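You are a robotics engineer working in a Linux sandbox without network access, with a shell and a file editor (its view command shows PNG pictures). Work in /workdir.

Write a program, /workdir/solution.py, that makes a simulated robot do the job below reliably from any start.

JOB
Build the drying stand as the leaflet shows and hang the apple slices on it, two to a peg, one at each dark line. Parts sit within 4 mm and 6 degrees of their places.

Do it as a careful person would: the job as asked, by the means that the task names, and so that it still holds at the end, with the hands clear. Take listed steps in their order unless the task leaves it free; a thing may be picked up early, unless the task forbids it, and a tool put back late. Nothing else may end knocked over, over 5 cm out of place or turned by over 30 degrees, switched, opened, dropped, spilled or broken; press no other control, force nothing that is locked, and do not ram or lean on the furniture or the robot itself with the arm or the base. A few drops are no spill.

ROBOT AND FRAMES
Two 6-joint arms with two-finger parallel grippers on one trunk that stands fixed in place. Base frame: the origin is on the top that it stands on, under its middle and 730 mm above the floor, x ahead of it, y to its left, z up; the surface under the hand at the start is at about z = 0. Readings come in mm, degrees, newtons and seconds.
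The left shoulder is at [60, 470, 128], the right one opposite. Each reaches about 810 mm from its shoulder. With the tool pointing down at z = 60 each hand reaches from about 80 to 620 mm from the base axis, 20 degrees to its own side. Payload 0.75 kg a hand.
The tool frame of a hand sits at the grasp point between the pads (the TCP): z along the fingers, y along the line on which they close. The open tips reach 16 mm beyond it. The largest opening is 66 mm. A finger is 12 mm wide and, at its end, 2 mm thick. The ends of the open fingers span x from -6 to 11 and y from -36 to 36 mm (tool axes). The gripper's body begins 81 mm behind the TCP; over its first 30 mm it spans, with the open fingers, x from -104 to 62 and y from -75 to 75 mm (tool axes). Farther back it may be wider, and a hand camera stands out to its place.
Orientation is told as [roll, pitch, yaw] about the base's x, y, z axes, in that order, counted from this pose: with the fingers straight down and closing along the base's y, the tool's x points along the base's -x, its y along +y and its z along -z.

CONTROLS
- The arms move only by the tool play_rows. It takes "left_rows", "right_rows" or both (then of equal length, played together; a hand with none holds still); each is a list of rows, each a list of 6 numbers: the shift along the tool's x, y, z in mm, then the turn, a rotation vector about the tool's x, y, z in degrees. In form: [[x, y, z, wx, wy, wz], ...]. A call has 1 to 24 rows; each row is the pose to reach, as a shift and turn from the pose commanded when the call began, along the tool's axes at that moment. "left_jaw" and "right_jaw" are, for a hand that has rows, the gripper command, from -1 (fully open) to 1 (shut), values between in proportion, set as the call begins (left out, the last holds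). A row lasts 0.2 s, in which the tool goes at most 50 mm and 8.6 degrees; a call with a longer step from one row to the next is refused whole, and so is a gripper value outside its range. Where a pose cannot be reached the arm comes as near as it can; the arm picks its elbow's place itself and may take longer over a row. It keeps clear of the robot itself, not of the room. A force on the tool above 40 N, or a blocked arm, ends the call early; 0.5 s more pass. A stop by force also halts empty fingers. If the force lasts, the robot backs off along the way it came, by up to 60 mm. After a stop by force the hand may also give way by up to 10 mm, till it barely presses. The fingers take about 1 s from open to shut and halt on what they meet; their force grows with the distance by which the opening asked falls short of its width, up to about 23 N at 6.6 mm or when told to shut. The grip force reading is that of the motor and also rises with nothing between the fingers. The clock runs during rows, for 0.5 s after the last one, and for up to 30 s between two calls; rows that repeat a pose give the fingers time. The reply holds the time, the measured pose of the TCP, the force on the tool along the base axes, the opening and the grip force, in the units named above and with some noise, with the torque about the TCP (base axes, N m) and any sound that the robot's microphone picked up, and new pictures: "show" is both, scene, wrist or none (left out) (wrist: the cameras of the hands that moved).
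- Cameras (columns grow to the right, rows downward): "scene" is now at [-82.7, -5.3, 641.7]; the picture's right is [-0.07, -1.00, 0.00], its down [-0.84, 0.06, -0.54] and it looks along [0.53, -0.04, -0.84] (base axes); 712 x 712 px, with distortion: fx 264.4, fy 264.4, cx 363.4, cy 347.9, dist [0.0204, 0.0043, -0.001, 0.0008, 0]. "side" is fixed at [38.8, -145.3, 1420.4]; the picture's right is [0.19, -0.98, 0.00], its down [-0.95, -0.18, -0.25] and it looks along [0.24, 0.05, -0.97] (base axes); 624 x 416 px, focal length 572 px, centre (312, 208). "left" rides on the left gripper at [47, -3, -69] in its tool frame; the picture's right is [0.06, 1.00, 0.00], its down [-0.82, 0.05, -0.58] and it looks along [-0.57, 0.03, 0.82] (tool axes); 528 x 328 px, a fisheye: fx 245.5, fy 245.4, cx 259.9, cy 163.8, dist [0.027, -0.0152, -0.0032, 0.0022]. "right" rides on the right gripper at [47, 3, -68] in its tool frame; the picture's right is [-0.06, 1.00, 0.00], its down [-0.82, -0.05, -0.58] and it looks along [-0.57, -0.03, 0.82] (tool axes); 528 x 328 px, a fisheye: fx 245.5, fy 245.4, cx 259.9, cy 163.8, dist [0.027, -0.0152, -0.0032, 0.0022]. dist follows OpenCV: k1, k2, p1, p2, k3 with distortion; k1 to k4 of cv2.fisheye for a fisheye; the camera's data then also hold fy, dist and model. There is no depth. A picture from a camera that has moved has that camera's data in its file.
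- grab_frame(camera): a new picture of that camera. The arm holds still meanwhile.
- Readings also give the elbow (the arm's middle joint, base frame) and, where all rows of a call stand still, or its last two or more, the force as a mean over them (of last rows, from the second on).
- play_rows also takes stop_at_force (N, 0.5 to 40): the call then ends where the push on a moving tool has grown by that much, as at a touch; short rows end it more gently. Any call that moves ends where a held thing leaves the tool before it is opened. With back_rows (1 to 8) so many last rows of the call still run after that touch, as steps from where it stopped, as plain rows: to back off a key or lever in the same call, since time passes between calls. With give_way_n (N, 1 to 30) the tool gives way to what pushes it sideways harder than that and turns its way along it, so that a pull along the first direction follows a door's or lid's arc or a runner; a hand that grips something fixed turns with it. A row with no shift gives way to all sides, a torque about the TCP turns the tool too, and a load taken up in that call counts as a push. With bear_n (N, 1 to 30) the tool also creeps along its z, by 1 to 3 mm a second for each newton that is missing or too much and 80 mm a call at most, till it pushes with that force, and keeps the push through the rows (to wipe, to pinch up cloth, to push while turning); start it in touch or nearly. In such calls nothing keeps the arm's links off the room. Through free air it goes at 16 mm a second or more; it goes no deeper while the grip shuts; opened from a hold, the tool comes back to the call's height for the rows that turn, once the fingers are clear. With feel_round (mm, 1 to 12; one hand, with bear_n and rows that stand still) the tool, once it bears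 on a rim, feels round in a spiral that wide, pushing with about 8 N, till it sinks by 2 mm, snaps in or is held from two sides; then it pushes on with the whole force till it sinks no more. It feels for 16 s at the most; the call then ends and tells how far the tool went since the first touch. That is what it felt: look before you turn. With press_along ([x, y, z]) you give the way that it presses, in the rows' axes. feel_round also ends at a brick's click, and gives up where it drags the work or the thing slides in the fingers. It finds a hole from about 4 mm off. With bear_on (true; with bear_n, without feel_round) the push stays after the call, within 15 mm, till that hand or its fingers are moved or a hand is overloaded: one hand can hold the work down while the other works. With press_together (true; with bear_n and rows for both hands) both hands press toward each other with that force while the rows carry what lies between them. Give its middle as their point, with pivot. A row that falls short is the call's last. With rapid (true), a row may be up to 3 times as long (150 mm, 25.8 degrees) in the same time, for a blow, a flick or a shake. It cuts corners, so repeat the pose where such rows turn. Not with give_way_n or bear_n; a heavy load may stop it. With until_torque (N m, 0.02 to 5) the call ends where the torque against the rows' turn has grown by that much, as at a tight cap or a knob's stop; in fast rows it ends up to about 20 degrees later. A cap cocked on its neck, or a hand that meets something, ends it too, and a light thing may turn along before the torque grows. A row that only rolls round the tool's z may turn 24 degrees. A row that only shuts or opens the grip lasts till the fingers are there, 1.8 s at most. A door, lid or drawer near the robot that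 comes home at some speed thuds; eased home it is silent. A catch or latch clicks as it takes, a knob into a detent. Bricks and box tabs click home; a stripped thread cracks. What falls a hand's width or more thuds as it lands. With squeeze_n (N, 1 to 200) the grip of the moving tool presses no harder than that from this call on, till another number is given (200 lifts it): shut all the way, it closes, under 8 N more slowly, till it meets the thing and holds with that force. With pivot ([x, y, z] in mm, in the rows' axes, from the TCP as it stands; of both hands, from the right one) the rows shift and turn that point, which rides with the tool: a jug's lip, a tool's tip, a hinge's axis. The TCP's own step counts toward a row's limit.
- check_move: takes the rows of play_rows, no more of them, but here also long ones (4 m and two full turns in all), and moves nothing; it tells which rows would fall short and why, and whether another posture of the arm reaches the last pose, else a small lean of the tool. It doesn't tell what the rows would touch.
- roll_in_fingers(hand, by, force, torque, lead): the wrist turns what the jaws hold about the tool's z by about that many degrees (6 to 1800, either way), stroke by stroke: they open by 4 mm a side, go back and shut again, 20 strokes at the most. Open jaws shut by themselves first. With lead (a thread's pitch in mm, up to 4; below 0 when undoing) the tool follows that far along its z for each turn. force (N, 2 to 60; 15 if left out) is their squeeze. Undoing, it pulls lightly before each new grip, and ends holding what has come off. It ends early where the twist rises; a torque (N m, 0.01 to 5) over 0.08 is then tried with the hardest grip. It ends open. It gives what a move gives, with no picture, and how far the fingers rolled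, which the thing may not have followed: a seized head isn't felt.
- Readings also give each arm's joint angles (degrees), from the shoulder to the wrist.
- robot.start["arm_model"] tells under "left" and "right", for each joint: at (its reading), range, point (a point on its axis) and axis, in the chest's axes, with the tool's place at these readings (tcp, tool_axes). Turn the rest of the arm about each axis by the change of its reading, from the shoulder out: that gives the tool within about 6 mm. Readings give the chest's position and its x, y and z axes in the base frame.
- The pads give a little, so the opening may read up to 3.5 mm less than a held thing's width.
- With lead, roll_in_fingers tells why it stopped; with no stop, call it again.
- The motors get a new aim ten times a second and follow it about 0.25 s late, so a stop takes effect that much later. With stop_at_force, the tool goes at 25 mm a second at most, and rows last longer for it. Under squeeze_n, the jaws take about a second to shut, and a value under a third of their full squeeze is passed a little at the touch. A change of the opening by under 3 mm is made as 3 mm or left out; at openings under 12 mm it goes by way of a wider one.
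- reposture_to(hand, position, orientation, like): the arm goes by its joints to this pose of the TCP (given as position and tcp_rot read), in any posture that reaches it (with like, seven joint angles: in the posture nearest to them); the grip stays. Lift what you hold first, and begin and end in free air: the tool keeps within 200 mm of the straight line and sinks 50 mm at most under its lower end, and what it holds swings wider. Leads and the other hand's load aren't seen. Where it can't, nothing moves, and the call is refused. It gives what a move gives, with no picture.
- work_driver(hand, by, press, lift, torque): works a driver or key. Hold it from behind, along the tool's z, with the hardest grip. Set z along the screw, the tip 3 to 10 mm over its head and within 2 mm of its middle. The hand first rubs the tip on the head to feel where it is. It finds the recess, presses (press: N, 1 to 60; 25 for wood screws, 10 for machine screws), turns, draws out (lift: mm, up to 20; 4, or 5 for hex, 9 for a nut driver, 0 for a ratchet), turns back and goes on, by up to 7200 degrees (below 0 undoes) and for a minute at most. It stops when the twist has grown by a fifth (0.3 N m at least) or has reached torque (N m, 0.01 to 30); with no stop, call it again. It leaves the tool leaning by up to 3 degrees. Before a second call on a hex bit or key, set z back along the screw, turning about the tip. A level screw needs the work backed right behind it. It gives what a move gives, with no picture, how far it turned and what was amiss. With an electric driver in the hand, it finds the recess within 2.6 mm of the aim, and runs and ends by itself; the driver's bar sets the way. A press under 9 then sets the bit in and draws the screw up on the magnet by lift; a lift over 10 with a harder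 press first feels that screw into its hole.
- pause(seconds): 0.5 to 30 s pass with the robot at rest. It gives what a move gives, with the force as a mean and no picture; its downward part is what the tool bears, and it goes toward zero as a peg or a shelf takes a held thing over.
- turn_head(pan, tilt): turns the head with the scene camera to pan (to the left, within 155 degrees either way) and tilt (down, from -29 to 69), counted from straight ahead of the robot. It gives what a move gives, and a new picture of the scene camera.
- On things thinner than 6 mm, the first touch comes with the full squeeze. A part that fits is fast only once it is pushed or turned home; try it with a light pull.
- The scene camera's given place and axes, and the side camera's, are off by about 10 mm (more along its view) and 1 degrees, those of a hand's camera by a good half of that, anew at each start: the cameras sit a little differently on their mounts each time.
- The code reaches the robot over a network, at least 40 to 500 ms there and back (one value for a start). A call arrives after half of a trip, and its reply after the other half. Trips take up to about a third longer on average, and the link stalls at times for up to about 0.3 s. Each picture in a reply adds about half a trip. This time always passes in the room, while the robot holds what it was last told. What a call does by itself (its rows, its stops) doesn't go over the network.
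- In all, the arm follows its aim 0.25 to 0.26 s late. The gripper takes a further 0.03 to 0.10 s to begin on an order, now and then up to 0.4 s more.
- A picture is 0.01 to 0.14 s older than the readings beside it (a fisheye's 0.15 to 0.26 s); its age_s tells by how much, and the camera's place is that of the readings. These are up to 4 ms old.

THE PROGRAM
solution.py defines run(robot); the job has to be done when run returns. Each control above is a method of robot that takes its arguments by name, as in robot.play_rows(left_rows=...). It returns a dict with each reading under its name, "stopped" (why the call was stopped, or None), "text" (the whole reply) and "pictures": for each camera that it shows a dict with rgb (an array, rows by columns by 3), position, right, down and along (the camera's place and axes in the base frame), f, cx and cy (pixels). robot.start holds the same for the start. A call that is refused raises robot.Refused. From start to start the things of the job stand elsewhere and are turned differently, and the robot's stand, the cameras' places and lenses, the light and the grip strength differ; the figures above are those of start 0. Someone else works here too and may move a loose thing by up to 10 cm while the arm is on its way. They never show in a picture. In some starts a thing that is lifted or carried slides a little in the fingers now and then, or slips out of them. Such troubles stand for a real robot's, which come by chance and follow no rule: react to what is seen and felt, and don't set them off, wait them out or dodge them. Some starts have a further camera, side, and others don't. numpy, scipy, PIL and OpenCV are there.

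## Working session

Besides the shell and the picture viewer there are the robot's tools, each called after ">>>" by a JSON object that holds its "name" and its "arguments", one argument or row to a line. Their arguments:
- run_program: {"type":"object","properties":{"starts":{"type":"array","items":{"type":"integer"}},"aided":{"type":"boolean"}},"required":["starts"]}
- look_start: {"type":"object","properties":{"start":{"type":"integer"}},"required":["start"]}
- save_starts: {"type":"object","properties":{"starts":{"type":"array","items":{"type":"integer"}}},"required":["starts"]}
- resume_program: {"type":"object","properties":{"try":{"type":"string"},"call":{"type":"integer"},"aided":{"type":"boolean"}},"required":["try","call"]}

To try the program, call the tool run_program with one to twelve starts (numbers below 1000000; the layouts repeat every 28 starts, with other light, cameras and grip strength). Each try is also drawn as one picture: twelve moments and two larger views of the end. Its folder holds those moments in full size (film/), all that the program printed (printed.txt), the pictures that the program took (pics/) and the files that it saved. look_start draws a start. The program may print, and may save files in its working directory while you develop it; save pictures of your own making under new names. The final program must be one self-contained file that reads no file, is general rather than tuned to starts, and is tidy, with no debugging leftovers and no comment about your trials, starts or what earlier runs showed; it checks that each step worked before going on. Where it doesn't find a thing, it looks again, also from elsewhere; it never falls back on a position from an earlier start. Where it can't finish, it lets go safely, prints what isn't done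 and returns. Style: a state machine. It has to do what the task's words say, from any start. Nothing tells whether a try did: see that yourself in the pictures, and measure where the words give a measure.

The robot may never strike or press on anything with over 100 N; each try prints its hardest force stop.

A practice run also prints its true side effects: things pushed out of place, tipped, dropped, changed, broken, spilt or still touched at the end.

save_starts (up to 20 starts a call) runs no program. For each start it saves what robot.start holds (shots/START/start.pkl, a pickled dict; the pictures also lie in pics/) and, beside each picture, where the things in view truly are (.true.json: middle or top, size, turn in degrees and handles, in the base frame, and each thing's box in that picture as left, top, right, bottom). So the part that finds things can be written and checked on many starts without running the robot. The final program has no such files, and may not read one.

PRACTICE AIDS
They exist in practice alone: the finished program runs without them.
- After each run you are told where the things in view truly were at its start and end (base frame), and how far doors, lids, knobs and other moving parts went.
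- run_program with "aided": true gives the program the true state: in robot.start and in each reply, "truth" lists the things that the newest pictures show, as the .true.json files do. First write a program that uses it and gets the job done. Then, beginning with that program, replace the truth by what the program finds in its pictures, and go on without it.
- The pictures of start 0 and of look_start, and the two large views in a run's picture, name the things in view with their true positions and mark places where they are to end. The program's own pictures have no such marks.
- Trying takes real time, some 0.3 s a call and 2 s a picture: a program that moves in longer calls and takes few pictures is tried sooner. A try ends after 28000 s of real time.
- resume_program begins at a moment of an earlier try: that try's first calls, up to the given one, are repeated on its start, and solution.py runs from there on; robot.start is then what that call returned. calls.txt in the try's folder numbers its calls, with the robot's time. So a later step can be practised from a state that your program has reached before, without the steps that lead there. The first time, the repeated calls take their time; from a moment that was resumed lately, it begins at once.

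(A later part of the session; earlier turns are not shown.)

```bash
cd /workdir; cat src/c_vision.py
```

```text
from b_shapes import *

# ---------------------------------------------------------------- pictures and edges

def tint(rgb):
    logs = np.log(rgb + 5)
    return np.stack([logs[..., 0] - logs[..., 1], logs[..., 2] - logs[..., 1],
                     0.4 * np.log((rgb.mean(-1) + 5) / 88)], -1)


def sample(image, pixels):
    """The image's values at these pixels, interpolated."""
    flat = pixels.astype(np.float32).reshape(len(pixels), -1, 2)
    values = cv2.remap(image, flat, None, cv2.INTER_LINEAR, borderMode=cv2.BORDER_REPLICATE)
    return values.reshape(pixels.shape[:-1] + image.shape[2:])


class Picture:
    """A picture with its lens, and a mask of what the robot hides in it."""

    def __init__(self, data):
        self.rgb = np.asarray(data["rgb"], np.float32)
        self.focal = np.array([data["f"], data.get("fy", data["f"])])
        self.centre = np.array([data["cx"], data["cy"]])
        self.lens = np.array(data.get("dist", np.zeros(5)), float)
        self.fisheye = data.get("model") == "fisheye"
        left, _, right = np.linalg.svd(np.c_[data["right"], data["down"], data["along"]])
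        self.pose = frame(left @ right, data["position"])
        self.hidden = np.zeros(self.rgb.shape[:2], np.uint8)
        self.blurred = {}

    def tints(self, blur):
        if blur not in self.blurred:
            self.blurred[blur] = tint(cv2.GaussianBlur(self.rgb, (0, 0), blur)).astype(np.float32)
        return self.blurred[blur]

    def pixels(self, points):
        """Where points of the camera's frame show."""
        k = self.lens
        if self.fisheye:
            radius = np.linalg.norm(points[..., :2], axis=-1, keepdims=True) + 1e-9
            angle = np.arctan2(radius, points[..., 2:])
            flat = points[..., :2] / radius * angle * np.polyval([*k[3::-1], 1], np.minimum(angle, 1.3) ** 2)
        else:
            flat = points[..., :2] / np.maximum(points[..., 2:], 1e-3)
            square = np.minimum((flat ** 2).sum(-1, keepdims=True), 5)
            flat = (flat * (np.polyval([k[4], k[1], k[0], 1], square) + 2 * (flat @ k[[3, 2]])[..., None])
                    + square * k[[3, 2]])
        return flat * self.focal + self.centre

    def rays(self, pixels):
        flat = (pixels - self.centre) / self.focal
        for _ in range(5):
            size = np.linalg.norm(flat, axis=-1, keepdims=True) + 1e-9
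            rays = np.concatenate([flat, size / np.tan(size) if self.fisheye else np.ones_like(size)], -1)
            flat = flat + (pixels - self.pixels(rays)) / self.focal
        return unit(rays)

    def shows(self, points):
        """Which points of the camera's frame lie in the picture, clear of the mask."""
        pixels = self.pixels(points)
        clipped = np.clip(pixels, 4, np.array(self.hidden.shape[::-1]) - 5)
        inside = (points[..., Z] > 8) & (clipped == pixels).all(-1)
        if self.fisheye:
            inside &= np.linalg.norm(pixels - self.centre, axis=-1) < self.hidden.shape[1] / 2 - 12
        return inside & (self.hidden[clipped[..., 1].astype(int), clipped[..., 0].astype(int)] == 0)

    def hide_fingers(self, view, opening):
        mask = np.zeros_like(self.hidden)
        height, width = mask.shape
        for side, corners in itertools.product((-1, 1), FINGER_HIDES):
            corners = on_finger(corners, side, opening)
            rim = np.concatenate([np.linspace(a, b, 8) for a, b in zip(corners[:-1], corners[1:])])
            rim = self.pixels(carry(view, rim))
            rim = np.r_[rim, [(width / 2 + side * width, 2 * height), (rim[0, 0], 2 * height)]]
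            cv2.fillPoly(mask, [rim.astype(np.int32)], 1)
        self.hidden |= cv2.dilate(mask, np.ones((7, 7), np.uint8))


def cast(bodies, rays, shrink=0):
    """For rays of the camera: the depth and the number of the first body met (-1 for none)."""
    depth, first = np.full(len(rays), np.inf), np.full(len(rays), -1)
    for number, (shape, view) in enumerate(bodies):
        middle = carry(view, [shape.middle])[0]
        near = np.nonzero(middle @ middle - np.maximum(rays @ middle, 0) ** 2 < shape.size ** 2)[0]
        if len(near):
            reach = shape.cast(inverse(view)[:3, 3], rays[near] @ view[:3, :3], shrink)
            closer = reach < depth[near]
            depth[near[closer]], first[near[closer]] = reach[closer], number
    return depth, first


class Edges:
    """The edge points that a picture should show of the first bodies of a list.

    Each has a normal that points out of its colour, the step in tint expected across it,
    and its motion in the picture for a twist of its body.
    """

    def __init__(self, picture, bodies, count):
        self.picture = picture
        parts = [self.project(number, *bodies[number]) for number in range(count)]
        self.body, self.piece, colour, points, self.pixels, self.normal, marked, self.motion = [
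            np.concatenate(column) for column in zip(*parts)]
        self.range = np.linalg.norm(points, axis=1)
        clear = cast(bodies, unit(points), 0.25)[0] > self.range - 0.3
        inner, outer = [cast(bodies, picture.rays(self.pixels + side * self.normal))[1] for side in (-1.5, 1.5)]
        flip = ~marked & (inner != self.body)
        self.normal[flip] *= -1
        clear &= ~flip | (outer == self.body)
        beyond = np.where(marked, self.body, np.where(flip, inner, outer))
        self.step = TINTS[colour] - TINTS[np.array([shape.colour for shape, _ in bodies] + [TABLE])[beyond]]
        for name in ("body", "piece", "pixels", "normal", "motion", "range", "step"):
            setattr(self, name, getattr(self, name)[clear])
        self.contrast = np.linalg.norm(self.step, axis=1)
        self.across = np.einsum("ni,nij->nj", self.normal, self.motion)

    def project(self, number, shape, view):
        points, along, valid = shape.outline(inverse(view)[:3, 3])
        seen, rotation = carry(view, points), view[:3, :3]
        pixels = self.picture.pixels(seen)
        tangent = self.picture.pixels(seen + along @ rotation.T * 0.1) - pixels
        stride = np.maximum(1, np.round(0.25 / (np.linalg.norm(tangent, axis=1) + 1e-6))).astype(int)
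        keep = valid & self.picture.shows(seen) & (np.arange(len(points)) % stride == 0)
        points, seen, pixels, inward = points[keep], seen[keep], pixels[keep], shape.inward[keep]
        slide = np.stack([self.picture.pixels(seen + 0.01 * axis) - pixels for axis in rotation.T], 2) / 0.01
        normal = unit(tangent[keep]) @ np.array([[0, 1.0], [-1, 0]])
        normal[np.einsum("ni,nij,nj->n", normal, slide, inward) > 0] *= -1
        return (np.full(len(points), number), shape.piece[keep] + 1000 * number, shape.colours[keep], seen, pixels,
                normal, inward.any(1), np.concatenate([slide, np.cross(points[:, None], slide)], 2))

    def agreement(self, step):
        """From 0 to 1: how well steps in tint (points, tries, 3) fit the expected ones."""
        signed = np.einsum("nmc,nc->nm", step, self.step) / (0.45 * self.contrast ** 2 + 1e-6)[:, None]
        plain = np.exp(-(step[..., :2] ** 2).sum(-1) / 0.09)
        return np.where(self.contrast[:, None] > 0.1, np.clip(signed, 0, 1), plain)

    def measure(self, reach):
        """The offset along each normal to the best edge within reach, and that edge's strength."""
        steps = np.arange(-reach - 2.5, reach + 2.6, 0.5)
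        tangent = self.normal @ np.array([[0, -1.0], [1, 0]])
        grid = (self.pixels[:, None, None] + steps[:, None, None] * self.normal[:, None, None]
                + np.array([-1.5, -0.5, 0.5, 1.5])[:, None] * tangent[:, None, None])
        profile = sample(self.picture.rgb, grid).mean(2)
        slope = np.linalg.norm(profile[:, 6:-2] - profile[:, 2:-6], axis=2)
        tints = tint(profile)
        strength = (slope * self.agreement(tints[:, :-8] - tints[:, 8:]))[:, 1:-1]
        before, at, after, steps = slope[:, :-2], slope[:, 1:-1], slope[:, 2:], steps[5:-5]
        strength = strength * ((at >= before) & (at > after))
        best = (np.sqrt(strength) * np.exp(-(steps / reach) ** 2)).argmax(1)
        before, at, after, strength = [a[np.arange(len(best)), best] for a in (before, at, after, strength)]
        return steps[best] + np.clip((before - after) / np.minimum(before + after - 2 * at, -1e-6) / 4, -0.3, 0.3), strength

    def crowded(self):
        """Which points have a parallel edge close by that could be taken for them."""
        a, b = cKDTree(self.pixels).query_pairs(5.5, output_type="ndarray").T
        facing = (self.normal[a] * self.normal[b]).sum(1)
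        apart = abs(((self.pixels[a] - self.pixels[b]) * self.normal[a]).sum(1))
        close = (abs(facing) > 0.9) & (apart > 0.8) & (apart < 3.5)
        crowded = np.zeros(len(self.pixels), bool)
        for one, other in ((a, b), (b, a)):
            alike = (self.step[one] * self.step[other]).sum(1) * facing > 0.3 * self.contrast[one] ** 2
            crowded[one[close & (alike | (self.contrast[one] < 0.1))]] = True
        return crowded

    def search(self, root):
        """Random search, from coarse to fine, for the bodies' twists; root @ root.T is their covariance."""
        pick = np.nonzero(self.contrast > 0.1)[0]
        pick = pick[::max(1, len(pick) // 200)]
        if len(pick) < 8:
            return np.zeros(len(root))
        motion = self.motion[pick] @ root.reshape(-1, 6, len(root))[self.body[pick]]
        sizes, ways = np.linalg.eigh(np.einsum("nia,nib->ab", motion, motion) / len(pick))
        sizes, ways = np.sqrt(np.maximum(sizes[-7:], 1e-9)), ways[:, -7:]
        motion, normal = motion @ ways, self.normal[pick, None]
        expected = self.step[pick] / (0.6 * self.contrast[pick, None] ** 2)
        tries = np.r_[[0 * sizes], RANDOM.normal(0, 1.2, (1500, len(sizes)))]
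        for scale in (8, 4, 4, 2, 2, 1, 1):
            if scale > sizes[-1]:
                continue
            tints = self.picture.tints(0.4 + 0.5 * scale)
            pixels = self.pixels[pick, None] + np.swapaxes(motion @ tries.T, 1, 2)
            step = sample(tints, pixels - (scale + 0.5) * normal) - sample(tints, pixels + (scale + 0.5) * normal)
            score = np.clip(np.einsum("nmc,nc->nm", step, expected), -0.3, 1).mean(0) - 0.004 * (tries ** 2).sum(1)
            best = tries[np.argsort(-score)[:20]]
            jitter = RANDOM.normal(size=(500, len(sizes))) * np.minimum(0.5, 0.45 * scale / sizes)
            tries = np.r_[best, np.repeat(best, 25, 0) + jitter]
        return root @ ways @ tries[0]

    def information(self, offset, weight, count):
        """The normal equations for the bodies' twists. Each model edge may be off as a whole by a little."""
        rows = np.zeros((len(offset), count, 6))
        rows[np.arange(len(offset)), self.body] = self.across
        rows = np.c_[rows.reshape(len(offset), -1), offset]
        member = np.unique(self.piece)[:, None] == self.piece
        bias = 0.2 ** 2 + (0.12 * self.picture.focal[0] * member.sum(1) / (member @ self.range)) ** 2
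        sums = member @ (rows * weight[:, None])
        normal = rows.T * weight @ rows - sums.T / (1 / bias + member @ weight) @ sums
        return normal[:-1, :-1], normal[:-1, -1]
```

```bash
cd /workdir; cat src/d_world.py
```

```text
from c_vision import *

# ---------------------------------------------------------------- what is known of the room

STRAY = spread(0.6, 0.15)
ARM_ERROR = np.r_[np.array([1, 1, 1, 1.3, 1.6, 2]) * DEG, np.full(12, 0.4 * DEG), np.full(6, 0.3),
                  1, 1, 1, np.full(3, 0.3 * DEG), np.sqrt(np.diag(STRAY))]
MODEL_ERROR = spread(0.08, 0.06)
IN_PLACE = 0.55


class World:
    """A Kalman filter over the arms' errors and the poses of cameras and things, each on its parent."""

    def __init__(self):
        self.cov, self.slot = np.zeros((0, 0)), {}
        self.parent, self.seat = {}, {}
        self.head, self.wall, self.joints, self.opening = np.eye(4), np.inf, {}, {}
        self.error = {hand: np.zeros(len(ARM_ERROR)) for hand in HANDS}
        for hand in HANDS:
            self.reset(hand, np.diag(ARM_ERROR ** 2))

    def reset(self, name, cov):
        if name not in self.slot:
            self.slot[name] = slice(len(self.cov), len(self.cov) + len(cov))
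            self.cov = np.pad(self.cov, (0, len(cov)))
        slot = self.slot[name]
        self.cov[slot] = self.cov[:, slot] = 0
        self.cov[slot, slot] = cov

    def put(self, name, parent, seat, cov):
        """Takes it that a thing sits so on its parent (None for the table)."""
        self.parent[name], self.seat[name] = parent, seat
        self.reset(name, cov)

    def loosen(self, name, cov):
        end = self.slot[name].stop
        self.cov[end - 6:end, end - 6:end] += cov

    def forget(self, name):
        for child in self.children(name):
            self.forget(child)
        del self.parent[name], self.seat[name]

    def children(self, name):
        return [child for child in self.things() if self.parent[child] == name]

    def family(self, name):
        return [name] + [member for child in self.children(name) for member in self.family(child)]

    def things(self):
        return [name for name in self.seat if kind_of(name) in SHAPES]

    def read_joints(self, hand, joints):
        """The arm's unmodelled error fades, and a new one grows, as it moves on."""
        if hand in self.joints:
            distance, angle = gap(forward(hand, self.joints[hand]), forward(hand, joints))
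            kept, end = np.exp(-(distance + 3.5 * angle) / 150), self.slot[hand].stop
            self.error[hand] = np.r_[self.error[hand][:-6], kept * self.error[hand][-6:]]
            self.cov[end - 6:end] *= kept
            self.cov[:, end - 6:end] *= kept
            self.loosen(hand, (1 - kept ** 2) * STRAY)
        self.joints[hand] = joints

    @staticmethod
    def error_terms(hand, joints):
        return np.hstack([np.diag(term) for term in (np.ones(6), np.sin(joints), np.cos(joints), sag(hand, joints))])

    def true_tool(self, hand, joints):
        """Where the tool truly is when the joints read so."""
        error, stand = self.error[hand], shift(*SHOULDER[hand])
        tool = forward(hand, joints + self.error_terms(hand, joints) @ error[:-12])
        return stand @ twist(error[-12:-6]) @ inverse(stand) @ tool @ twist(error[-6:])

    def joints_for(self, hand, tool):
        """What the joints must read for the tool to be truly there."""
        joints = solve(hand, tool)
        for _ in range(4):
            step = np.linalg.solve(jacobian(hand, joints) + 1e-9 * np.eye(6),
                                   untwist(inverse(self.true_tool(hand, joints)) @ tool))
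            joints = joints + np.clip(step, -0.3, 0.3)
        return joints

    def pose(self, name):
        if name in HANDS:
            return self.true_tool(name, self.joints[name])
        if name in (None, "head"):
            return self.head if name else np.eye(4)
        return self.pose(self.parent[name]) @ self.seat[name]

    def poses(self, names):
        known = {}

        def pose(name):
            if name not in known:
                known[name] = pose(self.parent[name]) @ self.seat[name] if name in self.seat else self.pose(name)
            return known[name]

        return [pose(name) for name in names]

    def sensitivity(self, name):
        """The twist of a pose, in its own frame, for each error of the filter."""
        if name in self.seat:
            matrix = adjoint(inverse(self.seat[name])) @ self.sensitivity(self.parent[name])
            matrix[:, self.slot[name]] = np.eye(6)
            return matrix
        matrix = np.zeros((6, len(self.cov)))
        if name in HANDS:
            joints = self.joints[name]
            stand = inverse(forward(name, joints)) @ shift(*SHOULDER[name])
            matrix[:, self.slot[name]] = np.c_[jacobian(name, joints) @ self.error_terms(name, joints),
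                                               adjoint(stand), np.eye(6)]
        return matrix

    def relative_sensitivity(self, names, base):
        own, (base_pose, *poses) = self.sensitivity(base), self.poses([base] + names)
        return np.concatenate([self.sensitivity(name) - adjoint(inverse(pose) @ base_pose) @ own
                               for name, pose in zip(names, poses)])

    def doubt(self, name, base, point=(0, 0, 0)):
        """Standard deviations of a thing's point and of its turn (degrees) in its own axes, as seen from base."""
        matrix = adjoint(shift(*np.negative(point))) @ self.relative_sensitivity([name], base)
        return np.sqrt(np.diag(matrix @ self.cov @ matrix.T)) / np.repeat([1, DEG], 3)

    def state(self):
        return dict(self.parent), dict(self.seat), dict(self.error), dict(self.slot), self.cov.copy()

    def restore(self, state):
        *tables, cov = state
        self.parent, self.seat, self.error, self.slot = map(dict, tables)
        self.cov = cov.copy()

    def correct(self, state, change):
        _, seats, errors, _, _ = state
        self.seat = {name: seat @ twist(change[self.slot[name]]) for name, seat in seats.items()}
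        self.error = {hand: error + change[self.slot[hand]] for hand, error in errors.items()}

    def arm_bodies(self, hand):
        tool = self.pose(hand)
        frames = links(hand, solve(hand, tool))
        return [(gripper_shape(round(self.opening[hand])), tool), (UPPER_ARM_SHAPE, frames[1]), (FOREARM_SHAPE, frames[2])]

    def bodies(self, camera, names):
        """Shapes and poses in the camera's frame: first those named, then all that may hide them."""
        names = names + [name for name in self.things() if name not in names]
        eye, *poses = self.poses([camera] + names)
        bodies = [(open_fingers_shape(self.opening[name]) if name in HANDS else SHAPES[kind_of(name)], pose)
                  for name, pose in zip(names, poses)]
        bodies += [body for hand in self.joints if hand != self.parent[camera] for body in self.arm_bodies(hand)]
        return [(shape, inverse(eye) @ pose) for shape, pose in bodies]

    def match(self, camera, picture, names, least=IN_PLACE):
        """Fits the things to the picture and learns from those that show where they should.

        Returns, for each thing with enough of its edges in view, the share of them that was found.
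        """
        start, count = self.state(), len(names)
        matrix = self.relative_sensitivity(names, camera)
        prior = matrix @ self.cov @ matrix.T + np.kron(np.eye(count), MODEL_ERROR)
        edges = Edges(picture, self.bodies(camera, names), count)
        if len(edges.body) < 8:
            return {}
        firmness = np.linalg.inv(prior)
        gain = self.cov @ matrix.T @ firmness
        change, support, trusted = gain @ edges.search(np.linalg.cholesky(prior)), {}, np.ones(count)
        for reach in (5, 3, 2, 2):
            self.correct(start, change)
            edges = Edges(picture, self.bodies(camera, names), count)
            if len(edges.body) < 8:
                self.restore(start)
                return {}
            offset, strength = edges.measure(reach)
            worth = np.minimum(strength / 25, 1) ** 2 * np.where(edges.crowded(), 0.1, 1) / 0.5 ** 2
            so_far, residual = matrix @ change, offset
            for _ in range(4):
                weight = worth * trusted[edges.body] / (1 + (residual / (0.3 * reach)) ** 2) ** 1.5
                normal, right = edges.information(offset, weight, count)
                twists = np.linalg.solve(normal + firmness, right + normal @ so_far)
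                residual = offset - (edges.across * (twists - so_far).reshape(count, 6)[edges.body]).sum(1)
            change = gain @ twists
            if reach == 2:
                due = np.bincount(edges.body, np.clip(edges.contrast / 0.35, 0.1, 1), count)
                found = np.clip(edges.contrast / 0.35, 0.1, 1) * (abs(residual) < 1.2) * (strength > 10)
                share = np.bincount(edges.body, found, count) / np.maximum(due, 1e-6)
                trusted = (share >= least) * trusted
                support = {name: share[i] for i, name in enumerate(names) if due[i] >= 6}
        self.correct(start, change)
        self.cov = self.cov - gain @ (prior - np.linalg.inv(normal + firmness)) @ gain.T
        self.cov = (self.cov + self.cov.T) / 2
        return support

    def choose(self, camera, picture, name, parent, seats, cov):
        """Tries a thing, with all that it bears, on each of these seats and keeps the best fit."""
        start, best = self.state(), (-1, None, {})
        for seat in seats:
            self.restore(start)
            self.put(name, parent, seat, cov)
            support = self.match(camera, picture, self.family(name), 0.3)
            best = max(best, (sum(support.values()), self.state(), support), key=lambda entry: entry[0])
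        self.restore(best[1])
        return best[2]
```

```bash
cd /workdir; cat src/e_search.py src/f_plan.py src/g_arms.py
```

```text
from d_world import *

# ---------------------------------------------------------------- finding things afresh

MORE_TINTS = ((BLUE, (-0.3, 0.36, 0.05)), (BLACK, (-0.04, 0.12, -0.12)))
LOOKALIKES = {WOOD: (SHADE, FLESH), FLESH: (PEEL, WOOD), BLUE: (FLESH, PEEL), BROWN: (WOOD, SHADE)}


class Search:
    """Finds things anywhere in a picture by their colours; what is known already is blanked out."""

    def __init__(self, picture, eye):
        self.picture, self.eye = picture, eye
        tints = picture.tints(0.6)
        table = np.linalg.norm((tints - TINTS[TABLE])[..., :2], axis=-1) < 0.15
        tints = tints + TINTS[TABLE] - np.median(tints[table] if table.any() else TINTS[:1], 0)
        colours, samples = zip(*enumerate(TINTS), *MORE_TINTS)
        self.colours = np.array(colours)[np.argmin([((tints - np.float32(s)) ** 2).sum(-1) for s in samples], 0)]
        self.open = picture.hidden == 0

    def pixels(self, points):
        return self.picture.pixels(carry(inverse(self.eye), points))

    def on_level(self, pixels, height):
        rays = self.picture.rays(pixels) @ self.eye[:3, :3].T
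        return self.eye[:3, 3] + rays * ((height - self.eye[Z, 3]) / np.minimum(rays[:, Z], -0.05))[:, None]

    def patch(self, colour, least):
        """Where the larger patches of a colour would lie on the table."""
        mask = cv2.morphologyEx(((self.colours == colour) & self.open).astype(np.uint8), cv2.MORPH_OPEN, np.ones((7, 7)))
        _, labels, stats, _ = cv2.connectedComponentsWithStats(mask)
        areas = stats[:, cv2.CC_STAT_AREA] * (np.arange(len(stats)) > 0)
        rows, columns = np.nonzero((areas > max(200, least * areas.max()))[labels])
        return self.on_level(np.c_[columns, rows], 0)[:, :2].astype(np.float32)

    def table_outline(self):
        """The corners of the table top, as far as the picture shows it."""
        return cv2.boxPoints(cv2.minAreaRect(self.patch(TABLE, 0.05)))

    def leaflet(self):
        """The leaflet's pose, from the long edge of its white face that is nearest to the camera."""
        spots = self.patch(WHITE, 0.3)
        if not len(spots):
            return None
        corners = cv2.approxPolyDP(cv2.convexHull(spots), 8, True)[:, 0]
        a, b = max(zip(corners, np.roll(corners, -1, 0)), key=lambda ends: ends[0][Y] - ends[1][Y])
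        half = SHAPES["leaflet"].bounds[1]
        return shift(*b) @ turn(Z, np.arctan2(*(b - a)[::-1])) @ shift(-half[X], half[Y])

    def keep_to(self, outline):
        rows, columns = np.mgrid[:self.open.shape[0]:4, :self.open.shape[1]:4]
        spots = self.on_level(np.c_[columns.ravel(), rows.ravel()], 0)
        inside = (inside_outline(outline, spots) > 15).reshape(rows.shape).astype(np.uint8)
        self.open &= cv2.resize(inside, self.open.shape[::-1]) > 0

    def blank(self, shape, pose):
        mask = np.zeros(self.open.shape, np.uint8)
        for box in shape.hull:
            corners = self.pixels(carry(pose, list(itertools.product(*box.T))))
            cv2.fillConvexPoly(mask, cv2.convexHull(np.clip(corners, -3000, 3000).round().astype(np.int32)), 1)
        self.open &= cv2.dilate(mask, np.ones((3, 3))) == 0

    def find(self, shape, lying, count=1):
        """The best places (score, pose) for a shape that lies so on the table, shifted and turned on it."""
        own = (self.colours == shape.colour) & self.open
        odds = (own + np.float32(0.6) * np.isin(self.colours, LOOKALIKES[shape.colour]) * self.open
                - (self.colours == TABLE) * (self.picture.hidden == 0))
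        rows, columns = np.nonzero(own)
        if len(rows) < 10:
            return []
        middle = carry(lying, [shape.middle])[0]
        lying = shift(-middle[X], -middle[Y]) @ lying
        points = carry(lying, np.r_[shape.filling(80), RANDOM.choice(shape.points, 80)])
        yaws, shown = RANDOM.uniform(-np.pi, np.pi, 5000), RANDOM.choice(points, 5000)
        seeds = self.on_level(RANDOM.choice(np.c_[columns, rows], 5000), shown[:, Z])
        tries = np.c_[(seeds - carry(turn(Z, yaws), shown[:, None])[:, 0])[:, :2], yaws * shape.size]
        for scale in (25, 15, 10, 6, 3, 2, 1):
            poses = shift(tries[:, X], tries[:, Y]) @ turn(Z, tries[:, 2] / shape.size)
            score = sample(cv2.GaussianBlur(odds, (0, 0), 0.6 + 0.1 * scale), self.pixels(carry(poses, points))).mean(1)
            best = distinct(tries[:, :2], score, 1.5 * scale if scale > 1 else 25, 25)
            tries = np.r_[tries[best], np.repeat(tries[best], 30, 0) + RANDOM.normal(0, scale, (30 * len(best), 3))]
        return [(score[i], poses[i] @ lying) for i in best[:count]]


def distinct(places, scores, apart, count):
    """The numbers of the best scores whose places lie apart from each other."""
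    chosen, scores = [], scores.copy()
    while len(chosen) < count and scores.max() > -np.inf:
        chosen.append(scores.argmax())
        scores[np.linalg.norm(places - places[chosen[-1]], axis=1) < apart] = -np.inf
    return chosen


def inside_outline(outline, points):
    """How far points lie inside each side of a convex outline, at the least."""
    sides = unit(np.roll(outline, 1, 0) - outline) @ np.array([[0, 1.0], [-1, 0]])
    sides *= np.sign(((outline.mean(0) - outline) * sides).sum(1))[:, None]
    return ((points[..., None, :2] - outline) * sides).sum(-1).min(-1)
from e_search import *

# ---------------------------------------------------------------- planning moves

ROOMY = 40
TRAVEL_MARGIN = 22
JOINT_LEVERS = np.array([500, 500, 400, 150, 200, 100])
BODY_BALLS = np.array([(x, y, -88, 22) for x in (-15, 15) for y in (-60, -30, 0, 30, 60)]
                      + [(-5, 0, -120, 38), (0, 0, -160, 46), (0, 0, -200, 48), (-90, 0, -118, 34),
                         (-50, 0, -125, 25), (52, 0, -78, 19), (42, 0, -100, 24)], float)
LINK_BALLS = {1: np.array([(0, 0, z, 50) for z in (150, 220, 290)], float),
              2: np.array([(x, 0, 0, 50) for x in (0, 60, 120, 180, 240)], float)}


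def gripper_balls(opening):
    """Balls (x, y, z, radius) that fill the gripper."""
    balls = [(22, 17, -52, 12)]
    for depth in (1.5, 7, 15, 26, 41, 59, 76):
        (x0, x1), y = finger_section(depth)
        radius = np.ptp(y) / 2
        balls += [(x, np.mean(y), 16 - depth, radius) for x in np.linspace(x0 + radius, x1 - radius, 3)]
    balls = np.array(balls) + (0, opening / 2, 0, 0)
    return np.r_[balls, balls * (1, -1, 1, 1), BODY_BALLS]


def load_balls(shape, seat):
    """Balls that cover a held thing."""
    size = np.ptp(shape.bounds, axis=0)
    counts = np.ceil(size / max(size.min(), 12) - 0.3).astype(int)
    cells = (np.array(list(np.ndindex(*counts))) + 0.5) * size / counts + shape.bounds[0]
    return np.c_[carry(seat, cells), np.full(len(cells), 0.7 * (size / counts).max())]


class Space:
    """The free room of one arm, with its fingers opened so far and with what it holds."""

    def __init__(self, world, hand, opening, ignore=(), other_arm=True):
        self.hand, self.wall = hand, world.wall
        held = world.children(hand)
        self.balls = np.concatenate([gripper_balls(opening)] + [
            load_balls(SHAPES[kind_of(name)], world.seat[name]) for name in held if name not in ignore])
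        names = [name for name in world.things() if name not in held and name not in ignore]
        self.bodies = [(SHAPES[kind_of(name)], pose) for name, pose in zip(names, world.poses(names))]
        self.bodies += [(TRUNK_SHAPE, np.eye(4))] + (world.arm_bodies(OTHER[hand]) if other_arm else [])

    def clearance(self, joints):
        """For each posture: the least distance to anything, ROOMY at the most."""
        frames = links(self.hand, joints)
        parts = [(frames[-1], self.balls)] + [(frames[link], balls) for link, balls in LINK_BALLS.items()]
        centres = np.concatenate([carry(pose, balls[:, :3]) for pose, balls in parts], -2)
        radii = np.concatenate([balls[:, 3] for _, balls in parts]) + 0 * centres[..., Z]
        free = np.minimum(np.minimum(centres[..., Z], self.wall - centres[..., X]) - radii, ROOMY)
        for shape, pose in self.bodies:
            local = carry(inverse(pose), centres)
            near = np.maximum(shape.bounds[0] - local, local - shape.bounds[1]).max(-1) < radii + free
            free[near] = np.minimum(free[near], shape.distance(local[near]) - radii[near])
        return free.min(-1)

    def route(self, start, goal):
        """Postures from start to goal with free straight ways between them; None if there are none."""
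        ends = np.array([start, goal])
        slack = np.minimum(self.clearance(ends), TRAVEL_MARGIN) - 2
        tools = forward(self.hand, ends)
        raised = solve(self.hand, np.concatenate([shift(z=np.array([40, 90, 160])) @ tools[:, None],
                                                  tools[:, None] @ shift(z=np.array([-40, -90]))], 1)).reshape(-1, 6)
        for count in (0, 60, 300):
            blend = start + RANDOM.uniform(0, 1, (count, 1)) * (goal - start)
            nodes = np.r_[raised, blend + RANDOM.normal((0, -15, 0, 0, 0, 0), (20, 20, 20, 15, 20, 30), (count, 6)) * DEG]
            nodes = np.r_[ends, nodes[(leeway(nodes) > 0) & (self.clearance(nodes) > TRAVEL_MARGIN)]]
            costs, proved = 30 + np.linalg.norm((nodes[:, None] - nodes) * JOINT_LEVERS, axis=-1), set()
            for _ in range(150):
                lengths, before = dijkstra(costs, indices=0, return_predecessors=True)
                if np.isinf(lengths[1]):
                    break
                chain = [1]
                while chain[0]:
                    chain.insert(0, before[chain[0]])
                for a, b in set(zip(chain, chain[1:])) - proved:
                    if not self.passable(nodes[a], nodes[b], ends, slack):
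                        costs[a, b] = np.inf
                        break
                    proved.add((a, b))
                else:
                    return nodes[chain]
        return None

    def passable(self, a, b, ends, slack):
        """The margin may be smaller only near the ends of the whole route."""
        way = np.linspace(a, b, int(np.linalg.norm((b - a) * JOINT_LEVERS) / 12) + 2)
        from_ends = np.linalg.norm((way[:, None] - ends) * JOINT_LEVERS, axis=-1)
        return (self.clearance(way) >= np.minimum((slack + 0.15 * from_ends).min(1), TRAVEL_MARGIN)).all()
from f_plan import *

# ---------------------------------------------------------------- moving and looking

FRICTION = np.array([0.3, 0.55, 0.55, 0.25, 0.2, 0.45]) * DEG
STILL = 0.12 / JOINT_LEVERS
OPEN = 66
CAMERA_MOUNT = spread((3.6, 3.6, 6.5), 0.4)
HEAD_MOUNT = spread((7, 7, 12), 0.8)


class Trouble(Exception):
    """A step did not go as planned."""


def read_tool(reply, hand):
    rotation = Rotation.from_euler("xyz", reply[hand + "_tcp_rot"], degrees=True).as_matrix()
    return frame(rotation, reply[hand + "_position"]) @ TOOL_DOWN


class Drive:
    """Learns how far each soft joint stays off its command: by a bias, and by friction against its way."""

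    def __init__(self, hand):
        self.hand, self.command, self.aim, self.way = hand, None, None, np.zeros(6)
        self.play = np.c_[np.zeros(6), FRICTION]
        self.cov = np.tile(np.diag([0.3, 0.15]) ** 2 * DEG ** 2, (6, 1, 1))

    def command_for(self, joints, way):
        return joints - sag(self.hand, joints) - self.play[:, 0] + way * self.play[:, 1]

    def learn(self, before, after, moving):
        travel = abs(after - before) + 0.3 * np.linalg.norm(after - before)
        self.cov += np.diag([1, 0.2]) * (0.02 * DEG + 0.4 * DEG * np.sqrt(np.minimum(travel, 0.5)))[:, None, None] ** 2
        rows = np.c_[np.ones(6), -self.way]
        surprise = self.command_for(after, self.way) - self.command
        lever = np.einsum("jab,jb->ja", self.cov, rows)
        gain = moving[:, None] * lever / ((lever * rows).sum(1) + (0.03 * DEG) ** 2)[:, None]
        self.play += gain * surprise[:, None]
        self.play[:, 1] = np.clip(self.play[:, 1], 0.2 * FRICTION, 3 * FRICTION)
        self.cov -= gain[:, :, None] * lever[:, None]


class Body:
    """The robot's arms, grippers and cameras, in terms of where the tools truly are."""

    def __init__(self, robot, world):
        self.robot, self.world = robot, world
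        self.drives = {hand: Drive(hand) for hand in HANDS}
        self.read(robot.start)

    def read(self, reply):
        self.reply = reply
        for hand in HANDS:
            self.world.read_joints(hand, solve(hand, read_tool(reply, hand)))
            self.world.opening[hand] = reply[hand + "_grip_width"]

    def anchor(self, hand, joints):
        """Commands a posture outright, so that the command is known again."""
        drive = self.drives[hand]
        command = drive.command_for(joints, 0)
        tool = forward(hand, command)
        angles = Rotation.from_matrix((tool @ TOOL_DOWN)[:3, :3]).as_euler("xyz", degrees=True)
        self.read(self.robot.reposture_to(hand=hand, position=tool[:3, 3].tolist(), orientation=angles.tolist(),
                                          like=np.insert(command * MIRROR[hand] / DEG, 2, 0).tolist()))
        drive.command, drive.aim, drive.way = command, joints, np.zeros(6)

    def play(self, hand, commands, **options):
        drive = self.drives[hand]
        for first in range(0, len(commands), 24):
            part = np.array(commands[first:first + 24])
            rows = [untwist(step) / np.repeat([1, DEG], 3) for step in inverse(forward(hand, drive.command)) @ forward(hand, part)]
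            self.read(self.robot.play_rows(**{hand + "_rows": np.array(rows).tolist()},
                                           **(options if first + 24 >= len(commands) else {})))
            drive.command = part[-1]
            if self.reply["stopped"] or "out of reach" in self.reply["text"]:
                drive.command = None
                raise Trouble(f"the {hand} arm was stopped: {self.reply['stopped'] or 'out of reach'}")

    def follow(self, hand, postures, speed, free=True, **options):
        """Moves through postures, as the joints should read them, by at most speed mm in a row.

        A free move starts from where the arm is and teaches its drive; one in contact goes on from the last aim.
        """
        drive = self.drives[hand]
        if drive.command is None:
            self.anchor(hand, self.world.joints[hand])
        before = self.world.joints[hand]
        commands, moving = [drive.command], np.zeros(6, bool)
        for last, joints in zip([before if free else drive.aim, *postures], postures):
            if leeway(joints) < -4:
                raise Trouble(f"the {hand} arm can't reach there")
            moving |= abs(joints - last) > STILL
            drive.way = np.where(abs(joints - last) > STILL, np.sign(joints - last), drive.way * moving)
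            commands.append(drive.command_for(joints, drive.way))
        drive.aim = postures[-1]
        self.play(hand, paced(hand, np.array(commands), speed) + [commands[-1]] * 2, **options)
        if free:
            drive.learn(before, self.world.joints[hand], moving)

    def slide(self, hand, tool, speed=12, free=True, **options):
        """Moves the tool straight to a pose."""
        start = self.world.true_tool(hand, self.world.joints[hand] if free else self.drives[hand].aim)
        self.follow(hand, [self.world.joints_for(hand, pose) for pose in between(start, tool)], speed, free, **options)

    def settle(self, hand, tool, within=0.4, point=(0, 0, 0)):
        """Slides to a pose and corrects what the soft joints leave."""
        for _ in range(6):
            distance, angle = gap(self.world.pose(hand) @ shift(*point), tool @ shift(*point))
            if distance < within and angle < within:
                break
            self.slide(hand, tool)

    def travel(self, hand, tool, ignore=(), **options):
        """Moves the tool to a pose on a way that keeps clear of everything."""
        world = self.world
        space = Space(world, hand, world.opening[hand], ignore)
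        route = space.route(solve(hand, world.pose(hand)), solve(hand, tool))
        if route is None:
            raise Trouble(f"the {hand} arm finds no free way")
        way = np.concatenate([np.linspace(a, b, int(abs(b - a).max() / 0.15) + 2)[1:] for a, b in zip(route, route[1:])])
        self.follow(hand, [world.joints_for(hand, pose) for pose in forward(hand, way)],
                    28 if world.children(hand) else 40, **options)

    def relax(self, hand):
        """Takes the pull off the joints, so that the arm stays where it is."""
        self.drives[hand].aim = self.world.joints[hand]
        self.follow(hand, [self.world.joints[hand]], 12, False)

    def grip(self, hand, opening, squeeze=200):
        self.play(hand, [self.drives[hand].command] * 5, squeeze_n=squeeze, **{hand + "_jaw": 1 - 2 * opening / OPEN})

    def picture(self, camera):
        """A picture from the head, or from a hand that stands still."""
        if camera == "scene":
            picture = Picture(self.robot.grab_frame(camera=camera)["pictures"][camera])
            self.world.head = picture.pose
            return picture
        hand = self.world.parent[camera]
        self.play(hand, [self.drives[hand].command], show="wrist")
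        picture = Picture(self.reply["pictures"][hand])
        picture.hide_fingers(inverse(self.world.seat[camera]), self.world.opening[hand])
        return picture


def paced(hand, commands, speed):
    """Rows along a path of commands that start and end gently."""
    tools = forward(hand, commands)
    steps = [max(distance, 6.5 * angle, 1e-6) for distance, angle in map(gap, tools, tools[1:])]
    along = np.r_[0, np.cumsum(np.maximum(steps, abs(np.diff(commands, axis=0)).max(1) * 200))]
    count = int(np.ceil(along[-1] / speed)) + 2 * (along[-1] > 2 * speed)
    strides = np.minimum(np.minimum(np.arange(1, count + 1), np.arange(count, 0, -1)) / 3, 1)
    marks = np.cumsum(strides) / strides.sum() * along[-1]
    return list(np.stack([np.interp(marks, along, column) for column in commands.T], 1))
```

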